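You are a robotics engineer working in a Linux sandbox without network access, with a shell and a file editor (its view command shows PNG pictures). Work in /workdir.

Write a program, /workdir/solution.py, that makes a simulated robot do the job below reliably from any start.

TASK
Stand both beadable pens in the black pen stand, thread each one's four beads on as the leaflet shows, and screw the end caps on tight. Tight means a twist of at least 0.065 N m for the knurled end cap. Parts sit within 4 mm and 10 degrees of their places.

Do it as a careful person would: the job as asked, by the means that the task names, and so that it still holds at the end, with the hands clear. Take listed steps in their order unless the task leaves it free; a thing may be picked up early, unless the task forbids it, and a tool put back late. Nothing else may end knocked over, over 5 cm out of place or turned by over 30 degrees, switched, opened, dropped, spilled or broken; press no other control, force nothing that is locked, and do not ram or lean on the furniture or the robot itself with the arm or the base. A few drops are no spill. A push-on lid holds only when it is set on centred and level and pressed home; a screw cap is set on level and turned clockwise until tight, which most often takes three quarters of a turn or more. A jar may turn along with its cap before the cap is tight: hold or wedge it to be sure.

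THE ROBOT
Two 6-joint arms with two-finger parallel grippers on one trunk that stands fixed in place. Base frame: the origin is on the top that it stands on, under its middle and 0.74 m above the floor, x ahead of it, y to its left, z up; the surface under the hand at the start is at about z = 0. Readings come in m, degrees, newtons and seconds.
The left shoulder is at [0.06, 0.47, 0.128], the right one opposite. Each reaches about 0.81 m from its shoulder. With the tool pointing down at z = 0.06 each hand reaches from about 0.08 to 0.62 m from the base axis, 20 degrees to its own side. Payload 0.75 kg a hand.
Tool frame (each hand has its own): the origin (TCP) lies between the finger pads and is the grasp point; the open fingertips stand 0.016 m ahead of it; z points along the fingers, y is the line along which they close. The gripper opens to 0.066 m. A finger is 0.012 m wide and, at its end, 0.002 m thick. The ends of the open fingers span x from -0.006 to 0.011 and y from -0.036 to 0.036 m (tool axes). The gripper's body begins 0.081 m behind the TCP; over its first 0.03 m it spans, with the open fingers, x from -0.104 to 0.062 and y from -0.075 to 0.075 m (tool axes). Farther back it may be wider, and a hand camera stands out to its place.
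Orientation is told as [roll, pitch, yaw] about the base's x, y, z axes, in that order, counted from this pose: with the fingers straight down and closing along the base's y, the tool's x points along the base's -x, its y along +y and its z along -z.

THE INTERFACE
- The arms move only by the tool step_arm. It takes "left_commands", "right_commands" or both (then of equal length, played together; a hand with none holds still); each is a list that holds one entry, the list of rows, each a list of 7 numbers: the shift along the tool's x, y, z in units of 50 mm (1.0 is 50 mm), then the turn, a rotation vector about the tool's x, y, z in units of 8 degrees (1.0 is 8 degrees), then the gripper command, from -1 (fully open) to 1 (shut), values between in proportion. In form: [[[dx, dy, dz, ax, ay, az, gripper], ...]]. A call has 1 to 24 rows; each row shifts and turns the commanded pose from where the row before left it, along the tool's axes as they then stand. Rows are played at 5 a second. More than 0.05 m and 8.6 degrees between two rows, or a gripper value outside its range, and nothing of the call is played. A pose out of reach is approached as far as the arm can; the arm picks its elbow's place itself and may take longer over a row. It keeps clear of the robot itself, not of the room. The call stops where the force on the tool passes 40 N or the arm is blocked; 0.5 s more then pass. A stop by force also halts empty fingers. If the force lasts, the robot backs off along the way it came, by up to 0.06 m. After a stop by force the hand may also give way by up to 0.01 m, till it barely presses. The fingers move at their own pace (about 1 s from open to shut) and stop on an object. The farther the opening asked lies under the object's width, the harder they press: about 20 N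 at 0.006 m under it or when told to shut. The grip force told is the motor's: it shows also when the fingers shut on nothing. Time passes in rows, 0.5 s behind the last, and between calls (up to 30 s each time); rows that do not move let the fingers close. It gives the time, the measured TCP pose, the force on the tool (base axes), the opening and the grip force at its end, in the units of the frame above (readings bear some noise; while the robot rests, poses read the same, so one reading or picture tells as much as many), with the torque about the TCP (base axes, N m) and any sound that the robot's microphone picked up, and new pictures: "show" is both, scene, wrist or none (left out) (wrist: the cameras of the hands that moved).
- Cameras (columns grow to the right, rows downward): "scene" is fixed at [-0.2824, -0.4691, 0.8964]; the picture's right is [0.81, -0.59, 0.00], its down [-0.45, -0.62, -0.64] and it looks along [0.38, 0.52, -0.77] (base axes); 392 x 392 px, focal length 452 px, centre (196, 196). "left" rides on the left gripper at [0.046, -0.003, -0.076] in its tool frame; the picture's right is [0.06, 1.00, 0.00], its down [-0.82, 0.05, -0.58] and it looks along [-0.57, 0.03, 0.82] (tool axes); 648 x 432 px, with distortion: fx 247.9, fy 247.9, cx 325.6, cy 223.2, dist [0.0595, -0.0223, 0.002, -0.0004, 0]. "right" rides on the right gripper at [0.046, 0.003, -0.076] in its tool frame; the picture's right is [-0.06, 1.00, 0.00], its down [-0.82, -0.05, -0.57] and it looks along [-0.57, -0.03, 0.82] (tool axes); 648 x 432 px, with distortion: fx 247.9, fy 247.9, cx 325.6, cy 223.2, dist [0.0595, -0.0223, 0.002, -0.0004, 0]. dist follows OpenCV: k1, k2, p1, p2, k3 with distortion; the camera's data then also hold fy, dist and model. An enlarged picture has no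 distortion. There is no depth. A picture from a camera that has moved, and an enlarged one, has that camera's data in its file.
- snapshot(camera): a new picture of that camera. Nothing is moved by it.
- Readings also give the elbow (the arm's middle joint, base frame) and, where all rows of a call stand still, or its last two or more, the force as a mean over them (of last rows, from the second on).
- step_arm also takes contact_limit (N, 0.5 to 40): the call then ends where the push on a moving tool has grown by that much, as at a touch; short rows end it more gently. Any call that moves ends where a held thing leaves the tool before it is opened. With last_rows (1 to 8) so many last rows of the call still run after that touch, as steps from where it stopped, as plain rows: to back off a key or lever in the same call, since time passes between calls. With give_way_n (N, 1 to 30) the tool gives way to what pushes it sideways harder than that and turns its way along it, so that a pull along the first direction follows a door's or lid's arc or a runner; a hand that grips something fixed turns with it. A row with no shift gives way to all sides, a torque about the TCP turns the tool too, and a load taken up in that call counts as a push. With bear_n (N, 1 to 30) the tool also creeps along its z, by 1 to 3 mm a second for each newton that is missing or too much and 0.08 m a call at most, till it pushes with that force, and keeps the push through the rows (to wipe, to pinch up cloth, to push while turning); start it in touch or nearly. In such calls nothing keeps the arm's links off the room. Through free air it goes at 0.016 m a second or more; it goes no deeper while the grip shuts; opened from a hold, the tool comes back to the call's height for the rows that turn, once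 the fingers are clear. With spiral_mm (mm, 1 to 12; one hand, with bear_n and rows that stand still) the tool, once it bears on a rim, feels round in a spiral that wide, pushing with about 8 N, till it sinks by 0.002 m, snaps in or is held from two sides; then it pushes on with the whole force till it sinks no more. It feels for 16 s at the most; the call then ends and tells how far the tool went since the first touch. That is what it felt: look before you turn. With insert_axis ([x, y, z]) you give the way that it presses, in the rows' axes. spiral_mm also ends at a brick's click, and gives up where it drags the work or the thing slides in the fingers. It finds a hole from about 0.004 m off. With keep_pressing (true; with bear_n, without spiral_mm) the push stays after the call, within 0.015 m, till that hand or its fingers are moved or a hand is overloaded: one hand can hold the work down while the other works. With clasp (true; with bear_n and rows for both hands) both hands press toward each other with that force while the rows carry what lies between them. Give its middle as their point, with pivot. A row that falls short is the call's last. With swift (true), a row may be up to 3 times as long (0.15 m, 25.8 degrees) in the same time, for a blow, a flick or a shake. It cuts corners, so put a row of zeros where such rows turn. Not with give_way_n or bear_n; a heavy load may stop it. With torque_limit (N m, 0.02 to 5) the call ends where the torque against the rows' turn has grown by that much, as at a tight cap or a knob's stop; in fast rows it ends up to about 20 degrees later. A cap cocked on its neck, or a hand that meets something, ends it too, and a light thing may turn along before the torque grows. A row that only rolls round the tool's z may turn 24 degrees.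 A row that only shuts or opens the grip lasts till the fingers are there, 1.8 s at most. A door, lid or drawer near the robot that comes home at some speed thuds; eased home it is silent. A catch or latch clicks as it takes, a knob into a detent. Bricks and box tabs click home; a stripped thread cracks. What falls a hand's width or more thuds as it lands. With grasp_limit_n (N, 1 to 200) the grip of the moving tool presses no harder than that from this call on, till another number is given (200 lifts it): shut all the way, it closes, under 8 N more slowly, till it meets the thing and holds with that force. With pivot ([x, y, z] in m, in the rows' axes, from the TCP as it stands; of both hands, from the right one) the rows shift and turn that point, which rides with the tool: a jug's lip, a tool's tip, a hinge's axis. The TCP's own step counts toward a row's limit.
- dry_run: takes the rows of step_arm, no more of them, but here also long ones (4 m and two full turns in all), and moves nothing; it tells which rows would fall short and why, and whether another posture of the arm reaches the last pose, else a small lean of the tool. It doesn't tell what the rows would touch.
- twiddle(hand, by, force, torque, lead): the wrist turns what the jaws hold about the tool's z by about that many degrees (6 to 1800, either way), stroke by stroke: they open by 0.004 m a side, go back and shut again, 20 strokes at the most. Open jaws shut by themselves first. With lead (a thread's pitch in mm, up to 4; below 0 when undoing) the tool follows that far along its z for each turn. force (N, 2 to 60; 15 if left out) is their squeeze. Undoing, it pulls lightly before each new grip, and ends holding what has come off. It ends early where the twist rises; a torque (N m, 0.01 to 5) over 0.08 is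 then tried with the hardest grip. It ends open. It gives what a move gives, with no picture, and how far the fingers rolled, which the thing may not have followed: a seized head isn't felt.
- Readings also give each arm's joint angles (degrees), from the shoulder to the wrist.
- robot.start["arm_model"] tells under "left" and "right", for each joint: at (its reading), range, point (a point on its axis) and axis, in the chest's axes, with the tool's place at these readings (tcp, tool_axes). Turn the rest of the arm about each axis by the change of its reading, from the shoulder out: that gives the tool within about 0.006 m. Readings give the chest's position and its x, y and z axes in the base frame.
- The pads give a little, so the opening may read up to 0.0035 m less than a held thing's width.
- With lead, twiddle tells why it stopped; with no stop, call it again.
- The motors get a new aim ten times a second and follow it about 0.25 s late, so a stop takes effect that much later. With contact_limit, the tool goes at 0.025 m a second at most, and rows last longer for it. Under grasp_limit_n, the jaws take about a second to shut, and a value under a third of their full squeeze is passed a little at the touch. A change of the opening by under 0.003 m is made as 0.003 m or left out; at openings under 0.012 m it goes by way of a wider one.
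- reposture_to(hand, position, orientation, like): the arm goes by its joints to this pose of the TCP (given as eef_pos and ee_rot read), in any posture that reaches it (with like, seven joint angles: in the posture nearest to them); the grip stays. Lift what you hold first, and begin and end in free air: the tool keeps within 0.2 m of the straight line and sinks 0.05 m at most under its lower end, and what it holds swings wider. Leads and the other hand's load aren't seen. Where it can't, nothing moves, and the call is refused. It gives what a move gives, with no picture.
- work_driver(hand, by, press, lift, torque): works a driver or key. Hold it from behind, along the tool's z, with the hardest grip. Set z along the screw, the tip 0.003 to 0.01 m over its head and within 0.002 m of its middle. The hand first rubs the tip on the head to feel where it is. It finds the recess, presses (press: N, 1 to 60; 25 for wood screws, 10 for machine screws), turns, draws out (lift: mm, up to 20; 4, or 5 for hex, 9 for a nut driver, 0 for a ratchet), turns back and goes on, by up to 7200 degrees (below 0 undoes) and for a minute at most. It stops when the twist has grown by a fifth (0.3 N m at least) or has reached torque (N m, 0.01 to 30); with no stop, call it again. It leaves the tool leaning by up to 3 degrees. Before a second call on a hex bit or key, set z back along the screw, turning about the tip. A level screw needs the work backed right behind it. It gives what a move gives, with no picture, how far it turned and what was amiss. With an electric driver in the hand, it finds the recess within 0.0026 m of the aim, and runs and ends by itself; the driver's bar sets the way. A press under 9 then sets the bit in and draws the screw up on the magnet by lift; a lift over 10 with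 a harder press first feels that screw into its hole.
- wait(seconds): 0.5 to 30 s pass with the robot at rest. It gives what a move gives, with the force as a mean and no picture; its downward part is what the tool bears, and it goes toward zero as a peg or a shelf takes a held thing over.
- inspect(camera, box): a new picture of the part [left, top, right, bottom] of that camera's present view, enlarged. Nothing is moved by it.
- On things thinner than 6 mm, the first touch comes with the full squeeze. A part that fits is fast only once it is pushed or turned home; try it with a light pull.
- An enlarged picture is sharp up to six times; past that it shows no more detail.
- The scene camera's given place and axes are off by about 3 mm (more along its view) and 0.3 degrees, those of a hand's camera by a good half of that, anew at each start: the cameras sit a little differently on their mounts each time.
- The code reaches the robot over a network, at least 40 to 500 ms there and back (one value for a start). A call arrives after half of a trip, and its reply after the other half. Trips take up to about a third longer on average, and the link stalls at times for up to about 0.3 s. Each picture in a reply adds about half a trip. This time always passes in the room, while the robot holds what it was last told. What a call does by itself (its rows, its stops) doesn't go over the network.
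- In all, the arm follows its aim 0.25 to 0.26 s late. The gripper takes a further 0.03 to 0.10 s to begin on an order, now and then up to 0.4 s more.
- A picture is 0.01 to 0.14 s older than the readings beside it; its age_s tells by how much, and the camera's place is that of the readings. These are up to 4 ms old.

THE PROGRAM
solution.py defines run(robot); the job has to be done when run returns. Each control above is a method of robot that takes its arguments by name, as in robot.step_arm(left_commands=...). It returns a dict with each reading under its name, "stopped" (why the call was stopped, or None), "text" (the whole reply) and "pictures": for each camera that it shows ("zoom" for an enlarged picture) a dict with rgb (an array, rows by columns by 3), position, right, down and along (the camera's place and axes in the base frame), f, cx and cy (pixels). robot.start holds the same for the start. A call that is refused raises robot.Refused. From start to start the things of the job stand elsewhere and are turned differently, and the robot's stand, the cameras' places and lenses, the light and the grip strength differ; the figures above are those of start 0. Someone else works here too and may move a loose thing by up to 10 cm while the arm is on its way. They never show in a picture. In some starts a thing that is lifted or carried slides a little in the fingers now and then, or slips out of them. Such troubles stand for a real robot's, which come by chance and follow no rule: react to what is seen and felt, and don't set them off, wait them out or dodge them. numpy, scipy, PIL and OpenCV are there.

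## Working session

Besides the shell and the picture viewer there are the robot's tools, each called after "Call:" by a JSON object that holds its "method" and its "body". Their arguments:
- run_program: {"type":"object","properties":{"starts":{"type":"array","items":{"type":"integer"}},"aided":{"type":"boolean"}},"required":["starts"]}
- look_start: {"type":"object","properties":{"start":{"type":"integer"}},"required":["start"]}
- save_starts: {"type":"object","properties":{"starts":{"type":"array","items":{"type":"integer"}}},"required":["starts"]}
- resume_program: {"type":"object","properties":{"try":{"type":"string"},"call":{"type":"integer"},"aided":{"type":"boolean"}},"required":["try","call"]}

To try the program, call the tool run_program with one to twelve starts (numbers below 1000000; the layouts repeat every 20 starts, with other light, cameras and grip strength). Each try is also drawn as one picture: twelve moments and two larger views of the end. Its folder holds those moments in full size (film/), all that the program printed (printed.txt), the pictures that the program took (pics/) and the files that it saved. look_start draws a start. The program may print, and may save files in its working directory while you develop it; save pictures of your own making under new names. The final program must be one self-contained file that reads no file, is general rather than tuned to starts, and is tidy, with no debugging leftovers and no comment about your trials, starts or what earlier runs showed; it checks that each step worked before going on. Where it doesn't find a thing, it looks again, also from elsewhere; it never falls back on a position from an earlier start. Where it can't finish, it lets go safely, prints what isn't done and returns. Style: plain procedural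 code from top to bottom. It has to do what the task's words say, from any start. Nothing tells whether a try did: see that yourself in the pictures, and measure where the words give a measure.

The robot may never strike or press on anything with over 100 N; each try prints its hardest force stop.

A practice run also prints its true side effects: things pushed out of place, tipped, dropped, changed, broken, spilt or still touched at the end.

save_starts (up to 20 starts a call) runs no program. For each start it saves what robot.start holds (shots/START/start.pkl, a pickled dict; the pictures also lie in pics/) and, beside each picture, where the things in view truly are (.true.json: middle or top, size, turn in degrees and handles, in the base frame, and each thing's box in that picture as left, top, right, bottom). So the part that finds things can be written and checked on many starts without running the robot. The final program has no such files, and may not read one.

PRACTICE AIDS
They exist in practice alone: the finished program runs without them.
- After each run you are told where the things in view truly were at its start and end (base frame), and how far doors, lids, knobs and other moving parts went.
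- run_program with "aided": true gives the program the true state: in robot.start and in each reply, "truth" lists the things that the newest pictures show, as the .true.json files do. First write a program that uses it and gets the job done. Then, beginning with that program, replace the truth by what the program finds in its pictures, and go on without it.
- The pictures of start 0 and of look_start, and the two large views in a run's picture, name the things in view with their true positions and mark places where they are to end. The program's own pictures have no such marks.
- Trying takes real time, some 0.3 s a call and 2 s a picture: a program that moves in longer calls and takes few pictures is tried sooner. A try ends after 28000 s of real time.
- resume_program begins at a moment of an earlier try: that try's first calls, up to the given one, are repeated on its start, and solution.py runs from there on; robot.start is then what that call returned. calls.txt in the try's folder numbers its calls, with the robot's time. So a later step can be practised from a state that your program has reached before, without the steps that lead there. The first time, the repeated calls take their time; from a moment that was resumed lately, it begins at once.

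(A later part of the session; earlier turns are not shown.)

```bash
cd /workdir/dev; cat src/10_core.py src/20_vision.py
```

```text
import cv2
import numpy as np
from scipy.spatial.transform import Rotation

rad, deg = np.radians, np.degrees
X, Y, Z = np.eye(3)
MM = 0.001

# Geometry. A pose is a pair (position, rotation matrix).

DOWN = np.diag([-1.0, 1.0, -1.0])


def norm(v):
    return np.sqrt(np.square(v).sum(-1))


def unit(v):
    return v / (norm(v)[..., None] + 1e-12)


def turn(vector):
    return cv2.Rodrigues(np.asarray(vector, float))[0]


def turn_of(R):
    return Rotation.from_matrix(R).as_rotvec()


def turn_between(a, b):
    """The least turn that takes direction a to direction b."""
    pivot = np.cross(a, b) + 1e-9 * X
    return turn(unit(pivot) * np.arctan2(norm(pivot), a @ b))


def angle_between(a, b):
    return deg(np.arccos(np.clip(a @ b, -1, 1)))


def compose(a, b):
    return a[0] + a[1] @ b[0], a[1] @ b[1]


def inverse(pose):
    return -pose[1].T @ pose[0], pose[1].T


def shifted(pose, shift):
    return pose[0] + shift, pose[1]


def changed(pose, change):
    return pose[0] + change[:3], turn(change[3:]) @ pose[1]


def change_between(a, b):
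    return np.r_[b[0] - a[0], turn_of(b[1] @ a[1].T)]


def spread(pose, points):
    return pose[0] + points @ pose[1].T


def level_pose(x, y, z, yaw):
    return np.array([x, y, z]), turn(Z * yaw)


def tool_turn(yaw, pitch):
    """The tool's rotation; with both angles at 0 degrees the fingers point down."""
    return turn(Z * rad(yaw)) @ turn(Y * rad(pitch)) @ DOWN


# Arms. Joint angles are the read ones: waist, shoulder, elbow, forearm roll, wrist pitch, wrist roll.

JOINTS = [0, 1, 3, 4, 5, 6]
FLANGE = np.array([[0.0, 0, 1], [0, 1, 0], [-1, 0, 0]])
CRANK = np.arctan(0.2)
SAG = rad([0, 2.15, 2.15, 5.8, 2.7, 0])  # per metre of the hand's lever about the joint
FRICTION = rad([0.25, 0.1, 0.1, 0.04, 0.02, 0.3])
FULL_OPENING = 66 * MM


def new_arm(robot, name):
    """An arm as it is drawn; the calibration later moves its base and sets its offsets."""
    model = robot.start["arm_model"][name]
    points = np.array(model["point"])
    side = -np.sign(model["axis"][0][2])
    signs = np.array([-side, 1, 1, -side, 1, -side])
    drawn = {"base": (points[1] + robot.start["chest position"], np.eye(3)), "offset": np.zeros(6),
             "lengths": norm(np.diff([*points[1::2], model["tcp"]], axis=0))}
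    arm = {**drawn, "drawn": drawn, "name": name, "side": side, "lead": np.zeros((2, 6)), "grip": -1.0, "load": None, "parked": False,
           "errors": np.zeros(15), "greys": [], "limits": np.sort(rad(model["range"])[JOINTS] * signs[:, None])}
    take_readings(arm, robot.start)
    drawn["camera"] = compose(inverse(pose_at(drawn, arm["q"])), camera_of(robot.start["pictures"][name]))
    arm["camera"] = arm["mount"] = drawn["camera"]
    return arm


def links(arm, q):
    """The tool's pose, and for each joint a point on its axis and that axis."""
    (shoulder, base), (upper, lower, hand), q = arm["base"], arm["lengths"], q + arm["offset"]
    waist = base @ turn(Z * q[0])
    elbow = shoulder + waist @ turn(Y * (q[1] + CRANK)) @ Z * upper
    fore = waist @ turn(Y * (q[1] + q[2] - np.pi / 2))
    wrist = elbow + fore[:, 0] * lower
    rolled = fore @ turn(X * q[3])
    R = rolled @ turn(Y * q[4]) @ turn(X * q[5]) @ FLANGE
    axes = np.array([base[:, 2], waist[:, 1], waist[:, 1], fore[:, 0], rolled[:, 1], R[:, 2]])
    pivots = np.array([shoulder, shoulder, elbow, wrist, wrist, wrist])
    return (wrist + R[:, 2] * hand, R), pivots, axes


def pose_at(arm, q):
    return links(arm, q)[0]


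def tool_pose(arm):
    return pose_at(arm, arm["q"])


def joints_for(arm, pose):
    """Joint angles for a pose of the tool; out of reach the elbow comes out straight."""
    p, R = compose(inverse(arm["base"]), pose)
    a, b, hand = arm["lengths"]
    reach = p - R[:, 2] * hand
    d = norm(reach)
    inner = np.arccos(np.clip([(a * a + d * d - b * b) / (2 * a * d), (a * a + b * b - d * d) / (2 * a * b)], -1, 1))
    waist = np.arctan2(reach[1], reach[0])
    shoulder = np.arctan2(norm(reach[:2]), reach[2]) - inner[0] - CRANK
    elbow = np.pi - inner[1] + CRANK
    M = (turn(Z * waist) @ turn(Y * (shoulder + elbow - np.pi / 2))).T @ R @ FLANGE.T
    wrist = np.arctan2(M[1, 0], -M[2, 0]), np.arccos(np.clip(M[0, 0], -1, 1)), np.arctan2(M[0, 1], M[0, 2])
    return np.array([waist, shoulder, elbow, *wrist]) - arm["offset"]


def take_readings(arm, reply):
    name = arm["name"]
    R = Rotation.from_euler("xyz", reply[name + "_ee_rot"], degrees=True).as_matrix() @ DOWN
    arm["q"] = joints_for(arm["drawn"], (np.array(reply[name + "_eef_pos"]), R))
    arm["width"], arm["reply"] = reply[name + "_grip_width"], reply


def fix_aim(robot, arm):
    """Rows count from the commanded pose, which no reading tells; this makes it the pose that was last read."""
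    name, reply = arm["name"], arm["reply"]
    arm["aim"] = arm["q"]
    take_readings(arm, robot.reposture_to(hand=name, position=reply[name + "_eef_pos"], orientation=reply[name + "_ee_rot"],
                                          like=reply[name + "_joint angles"]))


def play(robot, arm, aims, **options):
    """Sends the aims as rows; gives why they were stopped, or None."""
    poses = [pose_at(arm["drawn"], q) for q in [arm["aim"], *aims]]
    moves = [compose(inverse(a), b) for a, b in zip(poses, poses[1:])]
    rows = [[*map(float, p / 0.05), *map(float, deg(turn_of(R)) / 8), arm["grip"]] for p, R in moves]
    arm["aim"] = aims[-1]
    for first in range(0, len(rows), 24):
        reply = robot.step_arm(**{arm["name"] + "_commands": [rows[first:first + 24]]}, **options)
        take_readings(arm, reply)
        if reply["stopped"] or "out of reach" in reply["text"]:
            arm["aim"] = arm["q"]
            return reply["stopped"] or "out of reach"
    return None


def steps_between(arm, a, b, stride):
    """Even steps from joint angles a to b, each short enough for one row."""
    count = 1
    while True:
        path = np.linspace(a, b, count + 1)
        poses = [pose_at(arm, q) for q in path]
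        changes = np.array([change_between(u, v) for u, v in zip(poses, poses[1:])])
        excess = max(norm(changes[:, :3]).max() / stride, norm(changes[:, 3:]).max() / rad(8))
        if excess <= 1:
            return list(path[1:])
        count = max(count + 1, int(count * excess))


def aim_for(arm, q, way):
    """The aim that brings the joints, each turning its way, to rest at q: it leads by what gravity and friction take."""
    (_, R), pivots, axes = links(arm, q)
    sag = SAG * np.cross(axes, pivots[5] + 0.1 * R[:, 2] - pivots)[:, 2]
    return q + sag + arm["lead"][0] + way * (FRICTION + 0.55 * np.abs(sag) + arm["lead"][1])


def drive(robot, arm, stations, stride=0.035):
    """Moves through joint angles and learns from what the joints fell short; gives why it was stopped, or None."""
    aims = [arm["aim"]]
    for before, q in zip([arm["q"], *stations], stations):
        way = np.sign(q - before) * (np.abs(q - before) > rad(0.05))
        aims += steps_between(arm, aims[-1], aim_for(arm, q, way), stride)
    stopped = play(robot, arm, aims[1:])
    if not stopped and push_on(arm) < 4:
        short = np.clip(q - arm["q"], -rad(0.5), rad(0.5)) * np.abs(way)
        arm["lead"] = np.clip(arm["lead"] + 0.14 * np.array([short, short * way]), -rad(0.6), rad(0.6))
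    return stopped


def push_on(arm):
    """The upward force on the tool."""
    return arm["reply"][arm["name"] + "_force"][2]


def line_between(arm, start, goal):
    change = change_between(start, goal)
    count = int(norm(change[:3]) / 0.025) + 1
    return [joints_for(arm, changed(start, change * (k + 1) / count)) for k in range(count)]


def slide(robot, arm, goal, stride=0.02):
    """Moves the tool to a pose along a straight line."""
    return drive(robot, arm, line_between(arm, tool_pose(arm), goal), stride)


def trim(robot, arm, point, target, within, within_height, tries=7):
    """Brings a point of the tool onto a target near by. Each joint that turns adds its own error, so only the wrist
    turns and, for the height, the shoulder or the elbow. Gives what is left when it is there or held up."""
    for attempt in range(tries + 1):
        (p, R), pivots, axes = links(arm, arm["q"])
        error = target - (p + R @ point)
        level = bool(abs(error[2]) < within_height)
        note("trim", error, push_on(arm))
        if attempt == tries or (level and norm(error[:2]) < within) or (attempt and push_on(arm) > 5.5):
            return error
        sweeps, options = np.cross(axes, p + R @ point - pivots), []
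        for used in [[1, 3, 4], [2, 3, 4]] + [[3, 4]] * level:
            turns = np.zeros(6)
            turns[used] = np.linalg.lstsq(sweeps[used].T, error, rcond=None)[0]
            options.append((norm(turns @ axes) + 5 * norm((turns @ sweeps - error)[:2]) + 0.01 * len(used), turns))
        turns = min(options, key=lambda option: option[0])[1]
        if drive(robot, arm, [arm["q"] + turns / max(1, np.abs(turns).max() / rad(4))], 0.008):
            return target - spread(tool_pose(arm), point)


def set_opening(robot, arm, opening, **options):
    arm["grip"] = float(1 - 2 * opening / FULL_OPENING)
    return play(robot, arm, [arm["aim"]], **options)


# Shapes, given in mm. A shape is a list of convex solids along its own z axis. Each has corners, which give its
# outline, and faces, whose borders show as edges from the side that sees them run anticlockwise.

def ring(radius, height, sides):
    angles = (np.arange(sides) + 0.5) * 2 * np.pi / sides
    return np.c_[radius * np.cos(angles), radius * np.sin(angles), np.full(sides, height)] * MM


def solid(corners, faces=()):
    normals = [np.cross(face[1] - face[0], face[2] - face[1]) for face in faces]
    borders = [[a, b, normal] for face, normal in zip(faces, normals) for a, b in zip(face, np.roll(face, -1, 0))]
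    return {"corners": np.vstack(corners), "borders": np.reshape(borders, (-1, 3, 3))}


def facets(rings):
    return [np.array([low[k - 1], low[k], high[k], high[k - 1]]) for low, high in zip(rings, rings[1:]) for k in range(len(low))]


def lathe(profile, top=(), bottom=(), sides=32):
    """A turned solid from (radius, height) pairs, with circles of the given radii on its ends."""
    rings = [ring(r, h, sides) for r, h in profile]
    ends = [ring(r, profile[-1][1], sides) for r in top] + [ring(r, profile[0][1], sides)[::-1] for r in bottom]
    return solid(rings, ends + (facets(rings) if sides < 12 else []))


def rectangle(length, width, height, x=0, y=0):
    return (np.array([[1, 1, 0], [-1, 1, 0], [-1, -1, 0], [1, -1, 0]]) * [length, width, 0] / 2 + [x, y, height]) * MM


def both_sides(finger, opening):
    return [(finger + Y * opening / 2) * [1, side, 1] for side in (-1, 1)]


def lifted(part, height):
    return {"corners": part["corners"] + Z * height, "borders": part["borders"] + np.outer([1, 1, 0], Z * height)}


MAT = [solid([rectangle(175.2, 155.2, 5), rectangle(175.2, 155.2, 6)])]
FACETED = [(5.45, -7), (9, -2.95), (9, 2.95), (5.45, 7)]
SHAPES = {
    "round": [lathe([(9 * np.cos(a), 9 * np.sin(a)) for a in np.linspace(-1.095, 1.095, 13)], (4.5, 3.45), (4.5, 3.45))],
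    "faceted": [lathe(FACETED, (3.4,), (3.4,), 8)],
    "spacer": [lathe([(6.5, -4), (7.5, -2.9), (7.5, 2.9), (6.5, 4)], (6.5, 3.45), (6.5, 3.45))],
    "cap": [lathe([(6.5, -7), (7, -6.4), (7, 6.4), (6.5, 7)], (6.5,), (6.5,))],
    "pen": [lathe([(9, 0), (9.5, 0.5), (9.5, 2.5), (9, 3)], (9,), (9,)), lathe([(6, 3), (6, 32.5), (5.5, 33)], (5.7,)),
            lathe([(2, 33), (2, 95), (1, 96)])],
}
KNURLED = [{**SHAPES["cap"][0], "borders": np.vstack([SHAPES["cap"][0]["borders"],
                                                     np.stack([ring(7, -5.5, 14), ring(7, 5.5, 14), ring(1, 0, 14)], 1)])}]
PEN_FOOT = [lathe([(1, -40), (1, -34)]), lathe([(1.5, -34), (7.6, -26.5), (7.6, 0)], sides=4)]
STAND = [solid([rectangle(56, 140, 0), rectangle(56, 140, 48)],
               [rectangle(56, 140, 48), rectangle(11.4, 11.4, 48, 0, 40), rectangle(11.4, 11.4, 48, 0, -40)])]
LEAFLET = [solid([rectangle(0, 420, 0), rectangle(0, 420, 265, 96.5)])]
FINGERTIP = np.array([[x, y, 16] for x in (8, -2) for y in (0, 1.5)] +
                     [[x, y, -14] for x in (15.5, -10.5) for y in (1.4, 7.7)]) * MM
FINGER = np.array([[8, 0, 16], [8, 1.5, 16], [-2, 0, 16], [-2, 1.5, 16], [30, 23, -54], [31, 4, -60],
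                   [-26, 4, -69], [-26, 23, -60], [25, 25, -80], [-21, 4, -80]]) * MM


# Pictures. A view is one undistorted picture with the place of its camera.

def camera_of(picture):
    axes = np.stack([picture["right"], picture["down"], picture["along"]], 1)
    return np.array(picture["position"]), Rotation.from_matrix(axes).as_matrix()


def placed(view):
    """Sets the view's camera by its arm's present calibration, and marks what the fingers hide."""
    view["tool"] = pose_at(view["arm"], view["q"])
    view["camera"] = compose(view["tool"], view["arm"]["camera"])
    view["hidden"] = np.zeros(view["rgb"].shape[:2], np.uint8)
    for finger in both_sides(FINGER, view["width"]):
        blot(view, view["hidden"], spread(view["tool"], finger), 0.6 * MM)
    return view


def view_of(arm, picture):
    drawn = arm["drawn"]
    q = joints_for(drawn, compose(camera_of(picture), inverse(drawn["camera"])))
    return placed({"arm": arm, "q": q, "width": arm["width"], "rgb": picture["rgb"], "f": picture["f"],
                   "centre": np.array([picture["cx"], picture["cy"]]) - 0.5})


def look(robot, arm, points=None, margin=0.0):
    """A new view from the hand's camera, enlarged to show the points and a margin round them."""
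    lens = robot.start["pictures"][arm["name"]]
    size = np.array(lens["rgb"].shape[1::-1])
    corner, box = np.zeros(2), size
    if points is not None:
        p, R = compose(tool_pose(arm), arm["camera"])
        ahead = (np.atleast_2d(points) - p) @ R
        depths = np.maximum(ahead[:, 2:], 0.02)
        pixels = lens["f"] * ahead[:, :2] / depths + [lens["cx"], lens["cy"]]
        border = lens["f"] * margin * norm(ahead)[:, None] / depths ** 2
        low, high = np.clip((pixels - border).min(0), 0, size), np.clip((pixels + border).max(0), 0, size)
        box = size * np.clip(((high - low) / size).max(), 1 / 6, 1)
        corner = np.clip((low + high - box) / 2, 0, size - box)
    reply = robot.inspect(camera=arm["name"], box=[int(v) for v in (*corner, *(corner + box))])
    return view_of(arm, reply["pictures"]["zoom"])


def past_load(view):
    """The view with what the hand holds marked as hiding."""
    load, hidden = view["arm"]["load"], view["hidden"].copy()
    for part in shape_of(load) if load else []:
        blot(view, hidden, spread(compose(view["tool"], load["in_hand"]), part["corners"]), 1.5 * MM)
    return {**view, "hidden": hidden}


def project(view, points):
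    ahead = (points - view["camera"][0]) @ view["camera"][1]
    return view["f"] * ahead[..., :2] / np.maximum(ahead[..., 2:], 5 * MM) + view["centre"]


def pixels_per_metre(view, point):
    return view["f"] / norm(point - view["camera"][0])


def blot(view, mask, points, margin):
    """Marks where a convex solid, grown by the margin, shows in the picture."""
    outline = cv2.convexHull(np.round(project(view, points)).astype(np.int32))
    cv2.fillConvexPoly(mask, outline, 1)
    cv2.polylines(mask, [outline], True, 1, 1 + min(int(2 * margin * pixels_per_metre(view, points.mean(0))), 300))


def sample(image, pixels):
    pixels = pixels.astype(np.float32)
    return cv2.remap(image, pixels[..., 0], pixels[..., 1], cv2.INTER_LINEAR, borderMode=cv2.BORDER_REPLICATE)


def in_sight(view, pixels):
    hidden = view["hidden"]
    size = np.array(hidden.shape[::-1])
    column, row = np.moveaxis(np.clip(pixels, 0, size - 1).astype(int), -1, 0)
    return ((pixels > 3) & (pixels < size - 4)).all(-1) & (hidden[row, column] == 0)


def along_lines(view, starts, ends, step):
    """Points at even steps in the picture along straight lines, with their pixels and the normals there."""
    ways = project(view, ends) - project(view, starts)
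    run = np.r_[0, np.cumsum(np.minimum(norm(ways), 100 * step))]
    marks = np.arange(0.3 * step, run[-1], step)
    line = np.searchsorted(run, marks) - 1
    points = starts[line] + (ends - starts)[line] * ((marks - run[line]) / np.diff(run)[line])[:, None]
    return points, project(view, points), unit(ways[line, ::-1]) * [1, -1]


def edges_of(view, shape, pose, step):
    """Where the shape's edges should show: points, their pixels and the normals there."""
    eye = (view["camera"][0] - pose[0]) @ pose[1]
    found, nearer = [], []
    for part in sorted(shape, key=lambda part: abs(part["corners"][:, 2].mean() - eye[2])):
        corners, borders = spread(pose, part["corners"]), part["borders"]
        pixels = project(view, corners).astype(np.float32)
        order = cv2.convexHull(pixels, returnPoints=False)[:, 0]
        borders = borders[((eye - borders[:, 0]) * borders[:, 2]).sum(1) > 0]
        outer = along_lines(view, corners[order], corners[np.roll(order, 1)], step)
        inner = along_lines(view, spread(pose, borders[:, 0]), spread(pose, borders[:, 1]), step)
        for edges, keep in ((outer, np.ones(len(outer[0]), bool)), (inner, inside_by(inner[1], pixels[order]) > 1)):
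            for outline in nearer:
                keep &= inside_by(edges[1], outline) < -1
            found.append([values[keep] for values in edges])
        nearer.append(pixels[order])
    return [np.vstack(values) for values in zip(*found)]


def inside_by(pixels, outline):
    """How many pixels deep each point lies inside a convex outline."""
    inward = unit(np.roll(outline, -1, 0) - outline)[:, ::-1] * [-1, 1]
    return (pixels @ inward.T - (outline * inward).sum(1)).min(1)


def nearest_edges(image, pixels, normals, reach, grain):
    """For each point, how far along its normal the likeliest edge lies, and how strong that is."""
    places = np.linspace(-reach - grain, reach + grain, 2 * int(np.clip(2 * reach / grain, 4, 40)) + 5)
    line = pixels[:, None] + normals[:, None] * places[:, None]
    across, aside = normals[:, None] * grain, normals[:, None, ::-1] * [1, -1] * grain
    slope = sum(sample(image, line + across + k * aside) - sample(image, line - across + k * aside) for k in (-1.5, 0, 1.5))
    drift = sample(image, line + aside) - sample(image, line - aside)
    strength = norm(slope) / 3
    inner = strength[:, 1:-1]
    peaks = (inner >= strength[:, :-2]) & (inner > strength[:, 2:]) & (norm(drift)[:, 1:-1] < inner)
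    best = (peaks * np.sqrt(inner) * np.exp(-0.7 * (places[1:-1] / reach) ** 2)).argmax(1)
    before, top, after = (strength[np.arange(len(best)), best + k] for k in range(3))
    between = 0.5 * (before - after) / np.minimum(before - 2 * top + after, -1e-6)
    return places[best + 1] + np.clip(between, -1, 1) * (places[1] - places[0]), top * peaks.any(1)


def fit(views, shape, guess, doubt, reach):
    """Lays a shape onto the edges in the views. Doubt (m and rad, in base axes) tells how far the guess may be
    off; edges are sought within the reach. Gives the pose, the share of edges found and the information matrix."""
    pose, prior = guess, np.diag(1 / np.square(doubt))
    images = [cv2.GaussianBlur(view["rgb"].astype(np.float32), (0, 0), 0.8) for view in views]
    for shrink in (1, 0.8, 0.6, 0.45, 0.3, 0.2, 0.12, 0.08):
        rows, misses, strengths, widths = [], [], [], []
        for view, image in zip(views, images):
            scale = pixels_per_metre(view, pose[0])
            points, pixels, normals = edges_of(view, shape, pose, 6)
            seen = in_sight(view, pixels)
            points, pixels, normals = points[seen], pixels[seen], normals[seen]
            if len(points) < 8:
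                continue
            width = max(reach * scale * shrink, 2.0)
            miss, strength = nearest_edges(image, pixels, normals, width, max(1.0, width / 12))
            p, R = view["camera"]
            pull = np.c_[normals * view["f"], -((pixels - view["centre"]) * normals).sum(1)] @ R.T
            pull /= ((points - p) @ R[:, 2])[:, None]
            rows.append(np.c_[pull, np.cross(points - pose[0], pull)])
            misses.append(miss)
            strengths.append(strength)
            widths.append(np.full(len(miss), width))
        if not rows:
            return guess, 0.0, prior
        rows, misses, strengths, widths = (np.concatenate(part) for part in (rows, misses, strengths, widths))
        trust = np.clip(strengths / 10 - 0.3, 0, 1) / (0.5 * widths) ** 2
        step = np.zeros(6)
        for _ in range(5):
            weights = trust / (1 + ((misses - rows @ step) / (0.35 * widths)) ** 2) ** 2
            information = rows.T @ (rows * weights[:, None])
            step = np.linalg.solve(information + prior, rows.T @ (weights * misses) - prior @ change_between(guess, pose))
        pose = changed(pose, step)
    return pose, np.mean((np.abs(misses - rows @ step) < 1.2) & (strengths > 5)), information + prior


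# The table seen from above

def table_grid(centre, size, cell, height):
    x, y = (centre[k] + np.arange(-size[k] / 2, size[k] / 2, cell) for k in (0, 1))
    return np.stack([*np.meshgrid(x, y), np.full((len(y), len(x)), height)], -1)


def woodiness(view):
    """1 where the picture shows bare wood, 0 where it shows something grey, black or white."""
    warmth = cv2.GaussianBlur(view["rgb"][..., 0].astype(np.float32) - view["rgb"][..., 2], (0, 0), 1)
    return np.clip(warmth / (0.5 * np.percentile(warmth[view["hidden"] == 0], 85) + 1e-6) - 0.4, 0, 1)


def find_rectangle(views, size, height, centre, extent, yaws, open_side=False):
    """The level rectangle of that size that stands out best from the wood round it, and by how much (0 to 1).
    With open_side, its side toward +x is not looked for."""
    cell, band = 2 * MM, 8 * MM
    grid = table_grid(centre, np.add(extent, norm(np.array(size)) + 2 * band), cell, height)
    wood = np.full(grid.shape[:2], -1, np.float32)
    for view in views:
        pixels = project(view, grid)
        wood = np.maximum(wood, np.where(in_sight(view, pixels), sample(woodiness(view), pixels), -1))
    wood = np.where(wood < 0, 0, wood - 0.5).astype(np.float32)
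    half = int((norm(np.array(size)) / 2 + band) / cell)
    patch = table_grid([0, 0], [(2 * half + 0.5) * cell] * 2, cell, 0)
    patch -= patch[half, half]
    best = 0.0, None
    for yaw in yaws:
        local = (patch @ turn(Z * yaw))[..., :2]
        beyond = (np.abs(local) - np.array(size) / 2).max(-1)
        template = np.sign(beyond) * (np.abs(beyond) < band) * ((local[..., 0] < 0) | (not open_side))
        scores = cv2.matchTemplate(wood, template.astype(np.float32), cv2.TM_CCORR) * 2 / np.abs(template).sum()
        _, score, _, (column, row) = cv2.minMaxLoc(scores)
        if score > best[0]:
            best = score, level_pose(*grid[row + half, column + half, :2], 0, yaw)
    return best[1], best[0]


# Small parts seen from near by

PATCH_SCALE, PATCH_HALF, PATCH_PLAY = 3000, 48, 11
AXES = np.array([[np.sin(tilt) * np.cos(way), np.sin(tilt) * np.sin(way), np.cos(tilt)] for tilt in rad(np.arange(0, 91, 6))
                 for way in np.linspace(0, 2 * np.pi, int(60 * np.sin(tilt)) + 1, endpoint=False)])


def edge_ways(image, grain):
    """The way of the edges at each pixel, as a complex number of twice their normal's angle; short where they are weak."""
    down, right = np.gradient(20 * np.sqrt(image + 10), axis=(0, 1))
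    energy = cv2.GaussianBlur((down ** 2 + right ** 2).mean(-1), (0, 0), 1.2)
    return ((right + 1j * down) ** 2).mean(-1) / (energy + grain)


def patch_of(view, point):
    """The view turned to look straight at the point, at a fixed scale, with the ways of its edges."""
    p, R = view["camera"]
    patch = {"camera": (p, turn_between(R[:, 2], unit(point - p)) @ R), "f": PATCH_SCALE * norm(point - p), "centre": PATCH_HALF}
    steps = (np.arange(2 * PATCH_HALF + 1) - PATCH_HALF) / PATCH_SCALE
    pixels = project(view, point + np.stack(np.meshgrid(steps, steps), -1) @ patch["camera"][1][:, :2].T)
    blur = max(0.5, 0.5 * pixels_per_metre(view, point) / PATCH_SCALE)
    patch["rgb"] = sample(cv2.GaussianBlur(view["rgb"].astype(np.float32), (0, 0), blur), pixels)
    patch["seen"] = in_sight(view, pixels)
    ways = edge_ways(patch["rgb"], 4) * patch["seen"]
    patch["ways"] = np.stack([cv2.GaussianBlur(part.astype(np.float32), (0, 0), 0.6) for part in (ways.real, ways.imag)])
    return patch


def seek(views, shape, guesses, reach, doubt):
    """The best fit of a shape near some guesses, each shifted by up to the reach (mm along x, y and z), with the
    share of its edges that was found."""
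    shifts = np.stack(np.meshgrid(*[np.arange(-r, r + 1) * MM for r in reach]), -1).reshape(-1, 3)
    scores = np.zeros((len(guesses), len(shifts))) - 0.3 * norm(shifts) / MM
    for view in views:
        scale = pixels_per_metre(view, guesses[0][0]) * MM
        ways = edge_ways(cv2.GaussianBlur(view["rgb"].astype(np.float32), (0, 0), 0.2 * scale), 36 / scale ** 2)
        ways = (ways * (view["hidden"] == 0)).astype(np.complex64)[..., None].view(np.float32)
        ways = cv2.GaussianBlur(ways, (0, 0), 0.4 * scale)
        for row, guess in zip(scores, guesses):
            points, pixels, normals = edges_of(view, shape, guess, 1.5 * scale)
            moves = project(view, guess[0] + shifts) - project(view, guess[0])
            nearness = norm(guess[0] - view["camera"][0]) / norm(points - view["camera"][0])
            wanted = ((normals @ [1, 1j]) ** 2 * in_sight(view, pixels))[:, None].view(float)
            row += np.einsum("ijk,jk", sample(ways, pixels + moves[:, None] * nearness[:, None]), wanted)
    fits = []
    for k in np.argsort(-scores.max(1))[:3]:
        rough = fit(views, shape, shifted(guesses[k], shifts[scores[k].argmax()]), doubt, 2.5 * MM)[0]
        fits.append(fit(views, shape, rough, doubt, 1.2 * MM)[:2])
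    return max(fits, key=lambda option: option[1])


def match_shape(patch, form, axes):
    """For each axis, how well the form's edges match the patch, and the pose in which they do."""
    p, R = patch["camera"]
    middle, side = p + R[:, 2] * patch["f"] / PATCH_SCALE, 2 * PATCH_PLAY + 1
    shape = KNURLED if form == "cap" else SHAPES[form]
    windows = np.lib.stride_tricks.sliding_window_view(patch["ways"], (side, side), (1, 2))
    windows = np.moveaxis(windows, 0, 2).reshape(*windows.shape[1:3], 2, -1)
    slants, ways = np.round(deg(np.arccos(np.clip(axes @ R[:, 2], -1, 1))) / 4) * 4, np.arctan2(axes @ R[:, 1], axes @ R[:, 0])
    scores, poses = np.full(len(axes), -np.inf), [None] * len(axes)
    for slant in np.unique(slants):
        for spin in (0, 11, 22.5, 34) if form == "faceted" else (0,):
            turned = turn(Y * rad(slant)) @ turn(Z * rad(spin))
            _, pixels, normals = edges_of(patch, shape, (middle, R @ turned), 3)
            places, normals = (pixels - PATCH_HALF) @ [1, 1j], (normals @ [1, 1j]) ** 2
            for k in np.flatnonzero(slants == slant):
                at = places * np.exp(1j * ways[k]) + (PATCH_HALF - PATCH_PLAY + 0.5) * (1 + 1j)
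                row, column = at.imag.astype(int), at.real.astype(int)
                wanted = (normals * np.exp(2j * ways[k])).astype(np.complex64).view(np.float32).reshape(-1, 2)
                match = np.einsum("ij,ijk", wanted, windows[row, column])
                down, right = divmod(match.argmax(), side)
                score = match.max() - 0.15 * patch["seen"][row + down, column + right].sum()
                if score > scores[k]:
                    shift = np.array([right - PATCH_PLAY, down - PATCH_PLAY, 0]) / PATCH_SCALE
                    scores[k], poses[k] = score, (middle + R @ shift, R @ turn(Z * ways[k]) @ turned)
    return scores, poses
```

```bash
cd /workdir/dev; cat src/30_plan.py src/40_calibrate.py
```

```text
# Keeping clear. The arm is a set of balls, and all else a set of rounded boxes.

HAND_BODY = np.array([[x, y, -100, 29] for x in (-8, 6) for y in range(-57, 58, 19)] +
                     [[50, 0, -83, 22], [-42, 0, -120, 29], [-80, 0, -127, 40], [0, 0, -145, 48], [0, 0, -195, 50]]) * MM
PEN_BALLS = np.array([[0, 0, z, 9.5 if z == 0 else 6] for z in range(-36, 97, 6)]) * MM
PINS = [(-60, -52), (-60, 0), (-60, 52), (-10, -26), (-10, 26)]
LEAFLET_LEAN = rad(20)
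TABLE = level_pose(0, 0, 0, 0)


def hand_balls(opening):
    back = np.array([1, 3, 6, 10, 16, 24, 34, 46, 61, 78]) * MM
    r = np.minimum(1.5 * MM + 0.22 * back, 20 * MM) / 2
    across = (-2 * MM - 0.28 * back + r, 3 * MM - 0.02 * back, 8 * MM + 0.26 * back - r)
    fingers = [np.c_[x, side * (opening / 2 + 0.05 * back + r), 16 * MM - back, r + 0.04 * back] for x in across for side in (-1, 1)]
    return np.vstack([*fingers, HAND_BODY])


def moved_balls(pose, balls):
    return np.c_[spread(pose, balls[:, :3]), balls[:, 3]]


def laden_balls(arm):
    balls, load = hand_balls(arm["width"]), arm["load"]
    if not load:
        return balls
    return np.vstack([balls, moved_balls(load["in_hand"], PEN_BALLS if load["form"] == "pen" else np.array([[0, 0, 0, 9 * MM]]))])


def box_on(pose, middle, size, rounding=0.0):
    return spread(pose, np.multiply(middle, MM)), pose[1], np.multiply(size, MM / 2), rounding * MM


def floors(world):
    """The boxes that loose things can lie on."""
    boxes = [box_on(TABLE, [0, 0, -500], [4000, 4000, 1000])]
    boxes += [box_on(board, [0, 0, 0], [180, 160, 12]) for board in world["boards"].values()]
    boxes += [box_on(board, [58, 0, 25], [33, 33, 50]) for board in world["boards"].values()]
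    return boxes + ([box_on(world["stand"], [0, 0, 24], [56, 140, 48])] if world["stand"] else [])


def fixtures(world):
    """The scene camera's mast, the arms' feet and the leaflet, or the room that the leaflet may take."""
    boxes = [box_on(TABLE, [0, 0, 10], [0, 0, 40], 58), box_on((X * 0.02, turn(Y * rad(-18))), [0, 0, 300], [0, 0, 600], 34)]
    boxes += [box_on(TABLE, arm["base"][0] * [1000, 1000, 0], [100, 100, 0], 55) for arm in world["arms"]]
    if not world["leaflet"]:
        return boxes + [box_on(TABLE, [480, 0, 140], [500, 800, 280])]
    face = compose(world["leaflet"], (np.zeros(3), turn(Y * LEAFLET_LEAN)))
    return boxes + [box_on(face, [0, 0, 142], [0, 430, 284], 6), box_on(world["leaflet"], [150, 0, 135], [100, 430, 270])]


def boxes_of(thing):
    if thing["pose"] is None:
        return []
    if thing["form"] == "pen":
        return [box_on(thing["pose"], [0, 0, 50], [0, 0, 92], 9.5), box_on(thing["pose"], [0, 0, -17], [0, 0, 34], 6)]
    return [box_on(thing["pose"], [0, 0, 0], [0, 0, 0], 9)]


def obstacles(world, without=None):
    """All that the arms must not touch, but for one thing."""
    boxes = floors(world) + fixtures(world)
    boxes += [box_on(TABLE, [0, side * 1080, 0], [4000, 1000, 4000]) for side in (-1, 1)]
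    boxes += [box_on(board, [x, y, 6], [0, 0, 5], 1.8) for board in world["boards"].values() for x, y in PINS]
    boxes += [box for thing in world["pens"] + world["parts"] if thing is not without for box in boxes_of(thing)]
    return stacked(boxes)


def stacked(boxes):
    return [np.array(values) for values in zip(*boxes)]


def gaps(balls, boxes):
    """How far each ball is from each box."""
    middles, turns, halves, roundings = boxes
    beyond = np.abs((balls[:, :3] - middles[:, None]) @ turns) - halves[:, None]
    return (norm(np.maximum(beyond, 0)) + np.minimum(beyond.max(-1), 0) - roundings[:, None] - balls[:, 3]).T


def floor_under(world, points):
    height = np.zeros(np.shape(points)[:-1])
    for middle, R, half, _ in floors(world):
        height = np.maximum(height, (middle[2] + half[2]) * (np.abs((points - middle) @ R) < half)[..., :2].all(-1))
    return height


def clearance(arm, q, balls, boxes):
    """The least gap between the arm at these joint angles and the boxes, or between its hand and its upper arm."""
    pose, (_, shoulder, elbow, wrist, _, _), _ = links(arm, q)
    hand = moved_balls(pose, balls)
    limbs = np.c_[np.vstack([np.linspace(wrist, elbow, 6)[1:], [0.75 * elbow + 0.25 * shoulder]]), np.full(6, 0.045)]
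    upper_arm = np.vstack([np.linspace(shoulder, elbow, 5), [shoulder - Z * 0.07]])
    return min(gaps(np.vstack([hand, limbs]), boxes).min(), (norm(hand[:, :3] - upper_arm[:, None]) - hand[:, 3]).min() - 0.09)


def strain(arm, q):
    """0 for an easy posture, growing toward the joints' limits, infinite at them."""
    low, high = arm["limits"].T.copy()
    low[2:5], high[3] = rad([22, -80, 22]), rad(80)
    low[0], high[0] = np.sort(rad([-55, 130]) * -arm["side"])
    room = deg(np.minimum(q - low, high - q))
    return np.inf if room.min() < 4 else float(np.square(np.maximum(1 - room / 25, 0)).sum())


def trouble(arm, poses, balls, boxes):
    """How awkward it is to go through poses that end near things; infinite where it can't be done. Brushing something
    is the last resort."""
    joints = [joints_for(arm, pose) for pose in poses]
    worst = max(strain(arm, q) for q in joints)
    if worst == np.inf or np.ptp(joints, axis=0).max() > 2:
        return np.inf
    room = np.array([clearance(arm, q, balls, boxes) for q in joints]) / MM
    brushing = 0 if room.min() > 0.7 else 8 - 3 * room.min() if room.min() > -2.5 else np.inf
    return worst + 2 * max(1 - room[:-1].min() / 7, 0) ** 2 + brushing


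def holding(point, target, R):
    """The tool's pose that has a point of the tool at the target."""
    return target - R @ point, R


# Getting about

def raised(arm, q, height):
    """The posture with the tool lifted to a height, drawn in as far as the reach asks."""
    p, R = pose_at(arm, q)
    if p[2] >= height:
        return q
    behind = arm["base"][0] + R[:, 2] * arm["lengths"][2]
    wrist = np.r_[p[:2], height] - behind
    flat = norm(wrist[:2])
    wrist[:2] *= np.clip(flat, 0.2, np.sqrt(max(0.585 ** 2 - wrist[2] ** 2, 0.04))) / flat
    lifted = joints_for(arm, (behind + wrist, R))
    lifted[5] = q[5] + (lifted[5] - q[5] + np.pi) % (2 * np.pi) - np.pi
    return np.clip(lifted, arm["limits"][:, 0] + rad(4), arm["limits"][:, 1] - rad(4))


def ways_between(arm, start, end):
    """Ways from one posture to another: ever higher ones, and at last with the arm drawn in."""
    for height in (0, 0.05, 0.08, 0.12, 0.17, 0.22, 0.27, 0.33):
        yield [start, raised(arm, start, height), raised(arm, end, height), end]
    for height in (0.12, 0.2, 0.28):
        ends = raised(arm, start, height), raised(arm, end, height)
        yield [start, ends[0], *(np.r_[q[0], rad([-15, 85, 0, 110]), q[5]] for q in ends), ends[1], end]


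def travel(robot, world, arm, goal):
    """Takes the tool to a pose by the lowest way that keeps clear; gives why it was stopped, or None."""
    start, end = arm["q"], joints_for(arm, goal)
    boxes, balls = obstacles(world), laden_balls(arm)
    ends = [(q, clearance(arm, q, balls, boxes)) for q in (start, end)]
    best = -np.inf, None
    for stations in ways_between(arm, start, end):
        spare = np.inf
        for q in (q for a, b in zip(stations, stations[1:]) for q in steps_between(arm, a, b, 0.012)):
            wanted = min(0.02, *(gap + 0.06 * np.abs(q - at).max() for at, gap in ends))
            spare = min(spare, clearance(arm, q, balls, boxes) - wanted)
            if spare < best[0]:
                break
        best = max(best, (spare, stations), key=lambda way: way[0])
        if spare > -3 * MM:
            break
    if best[0] < -14 * MM:
        return "no clear way"
    for before, q in zip(best[1], best[1][1:]):
        if np.abs(q - before).max() > 1e-6:
            stopped = drive(robot, arm, [q], 0.025 if arm["load"] else 0.04)
            if stopped:
                return stopped
    return None


def park(robot, world, arm):
    if not arm["parked"]:
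        arm["parked"] = not travel(robot, world, arm, (arm["base"][0] + [0.2, 0, 0.18], DOWN))


def employ(robot, world, arm):
    """Gets the other arm out of this one's way."""
    for other in world["arms"]:
        if other is not arm:
            park(robot, world, other)
    arm["parked"] = False
    return arm


def nearer_arm(world, point):
    return min(world["arms"], key=lambda arm: norm(arm["base"][0] - point))


def go_and_face(robot, world, arm, point, distance, dislike):
    """Takes the hand's camera to where it sees a point just over the fingertips, from about that distance.
    dislike rates each direction from the point to the camera, with its joint angles. Tells whether it got there."""
    if not arm["load"] and arm["grip"] > -1:
        set_opening(robot, arm, FULL_OPENING)
    boxes, balls, options = obstacles(world), laden_balls(arm), []
    for farther in (1, 1.2):
        sighted = arm["camera"][0] + unit(Z - X * (0.22 if arm["load"] else 0.36)) * distance * farther
        for pitch in range(-30, 46, 15):
            for yaw in range(-180, 180, 20):
                pose = holding(sighted, point, tool_turn(yaw, pitch))
                q, way = joints_for(arm, pose), unit(spread(pose, arm["camera"][0]) - point)
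                options.append((dislike(way, q) + strain(arm, q) + farther + 0.15 * norm(q - arm["q"]), pose, q, way))
    tries = 0
    for cost, pose, q, way in sorted(options, key=lambda option: option[0]):
        sightline = np.c_[point + np.outer(np.arange(0.03, 0.15, 0.01), way), np.full(12, 7 * MM)]
        if cost < np.inf and tries < 3 and clearance(arm, q, balls, boxes) > 0.015 and gaps(sightline, boxes).min() > 0:
            tries += 1
            if not travel(robot, world, arm, pose):
                return True
    return False


# Calibration. The fingertips tell how each camera sits on its hand, and the boards' mats how far each arm's
# readings are off.

MAT_SIZE = 0.176, 0.156
# How far off these may be: the six joints' readings, the base's place and turn, the camera's turn about the TCP.
ARM_DOUBT = np.r_[rad([0.8, 0.5, 0.8, 2.5, 2.5, 3]), np.array([7, 3, 3]) * MM, rad([0.5, 0.5, 0.001, 0.25, 0.25, 0.001])]


def sight_fingers(arm, views):
    """Sets the camera's place on the hand so that the fingertips show where they are; tells whether they did."""
    hand = np.zeros(3), np.eye(3)
    shape = [solid([tip]) for tip in both_sides(FINGERTIP, arm["width"])]
    views = [{**view, "camera": arm["drawn"]["camera"], "hidden": 0 * view["hidden"]} for view in views]
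    pose, share, _ = fit(views, shape, hand, [3 * MM] * 3 + [0.002] * 3, 6 * MM)
    if share > 0.45:
        arm["camera"] = arm["mount"] = compose(inverse(pose), arm["drawn"]["camera"])
    return share > 0.45


def sight_mat(world, view, name, centre, extent):
    """Finds a board's mat in a view and keeps the sighting for the calibration."""
    guess, score = find_rectangle([view], MAT_SIZE, 6 * MM, centre, extent, rad(np.arange(-30, 31, 3)))
    if score < 0.25:
        return
    pose, share, information = fit([view], MAT, guess, [0.03] * 3 + [0.1] * 3, 12 * MM)
    if share > 0.7 and in_sight(view, project(view, spread(pose, MAT[0]["corners"]))).sum() >= 6:
        errors = np.linalg.inv(information) + np.diag(np.r_[[0.6 * MM] * 3, [0.003] * 3] ** 2)
        world["sightings"].append({"view": view, "board": name, "pose": compose(inverse(view["camera"]), pose),
                                   "weight": np.linalg.cholesky(np.linalg.inv(errors)).T})
        world["boards"].setdefault(name, guess)
        mat = project(view, spread(pose, table_grid([0, 0], (0.14, 0.12), 5 * MM, 6 * MM)))
        view["arm"]["greys"].append(np.median(sample(view["rgb"], mat)[in_sight(view, mat)], 0))
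        solve_calibration(world)


def solve_calibration(world):
    """Sets the arms' errors and the boards' places so that all sightings agree."""
    arms, boards, doubt = world["arms"], world["boards"], np.tile(ARM_DOUBT, 2)
    for _ in range(4):
        errors = np.concatenate([arm["errors"] for arm in arms])
        rows, misses = [np.eye(30, 30 + 3 * len(boards)) / doubt[:, None]], [errors / doubt]
        for sighting in world["sightings"]:
            arm, name = sighting["view"]["arm"], sighting["board"]
            tool, pivots, axes = links(arm, sighting["view"]["q"])
            seen = compose(compose(tool, arm["camera"]), sighting["pose"])
            axes = np.vstack([axes, np.eye(3), tool[1].T])
            sweeps = np.cross(axes, seen[0] - np.vstack([pivots, [pivots[0]] * 3, [tool[0]] * 3]))
            row, first = np.zeros((6, rows[0].shape[1])), 15 * (arm is arms[1])
            row[:, first:first + 15] = np.insert(np.c_[sweeps, axes], 6, np.eye(3, 6), 0).T
            row[[0, 1, 5], 30 + 3 * list(boards).index(name) + np.arange(3)] = -1
            miss = sighting["weight"] @ change_between(boards[name], seen)
            trust = (1 + miss @ miss / 16) ** -0.25
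            rows.append(trust * sighting["weight"] @ row)
            misses.append(trust * miss)
        step = -np.linalg.lstsq(np.vstack(rows), np.concatenate(misses), rcond=1e-12)[0]
        for arm, values in zip(arms, (errors + step[:30]).reshape(2, 15)):
            arm.update(errors=values, offset=values[:6], base=changed(arm["drawn"]["base"], values[6:12]),
                       camera=compose((np.zeros(3), turn(values[12:])), arm["mount"]))
        for name, (x, y, yaw) in zip(list(boards), step[30:].reshape(-1, 3)):
            boards[name] = changed(boards[name], np.array([x, y, 0, 0, 0, yaw]))


def find_leaflet(world, views):
    middle = np.mean([board[0] for board in world["boards"].values()], 0)
    guess, score = find_rectangle(views, (0.06, 0.42), 0, middle + X * 0.25, (0.36, 0.3), rad(np.arange(-30, 31, 2)), True)
    if score > 0.12:
        world["leaflet"] = fit(views, LEAFLET, shifted(guess, guess[1] @ X * -0.03), [0.01, 0.02, MM, 0.003, 0.003, 0.05], 12 * MM)[0]


def view_board(robot, world, arm, name, distance):
    """Sights a board from a posture unlike those that this arm has sighted from."""
    taken = [sighting["view"]["q"] for sighting in world["sightings"] if sighting["view"]["arm"] is arm] + [arm["q"]]
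    board = world["boards"][name]
    if go_and_face(robot, world, arm, board[0], distance, lambda way, q: -norm((taken - q) * [2, 1.5, 1.5, 1.5, 1.5, 0.5]).min()):
        view = look(robot, arm, board[0], 0.16)
        sight_mat(world, view, name, board[0], (0.12, 0.12))
        return [view]
    return []


def calibrate(robot, world):
    """Finds the boards and the leaflet and sets both arms right; gives the views taken, or None if it failed."""
    views = []
    for arm in world["arms"]:
        employ(robot, world, arm)
        for x, y in ((0.2, 0.19), (0.12, 0.12), (0.28, 0.26), (0.12, 0.26), (0.28, 0.12)):
            centre = np.array([x, y * arm["side"], 0])
            if go_and_face(robot, world, arm, centre, 0.44, lambda way, q: -4 * way[2]):
                fingers = sight_fingers(arm, [look(robot, arm, spread(tool_pose(arm), Z * 0.012), 0.028)])
                views.append(look(robot, arm))
                if fingers:
                    sight_mat(world, views[-1], arm["name"], centre, (0.36, 0.34))
            if arm["name"] in world["boards"]:
                break
        else:
            return None
    find_leaflet(world, views)
    for arm, other in (world["arms"][::-1], world["arms"]):
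        employ(robot, world, arm)
        for name, distance in [(arm["name"], 0.4)] * 2 + [(other["name"], 0.4)] * 2 + [(arm["name"], 0.3)] * 3:
            views += view_board(robot, world, arm, name, distance)
    views = [placed(view) for view in views]
    find_leaflet(world, views)
    counts = [sum(sighting["view"]["arm"] is arm for sighting in world["sightings"]) for arm in world["arms"]]
    return views if world["leaflet"] and min(counts) >= 4 else None
```

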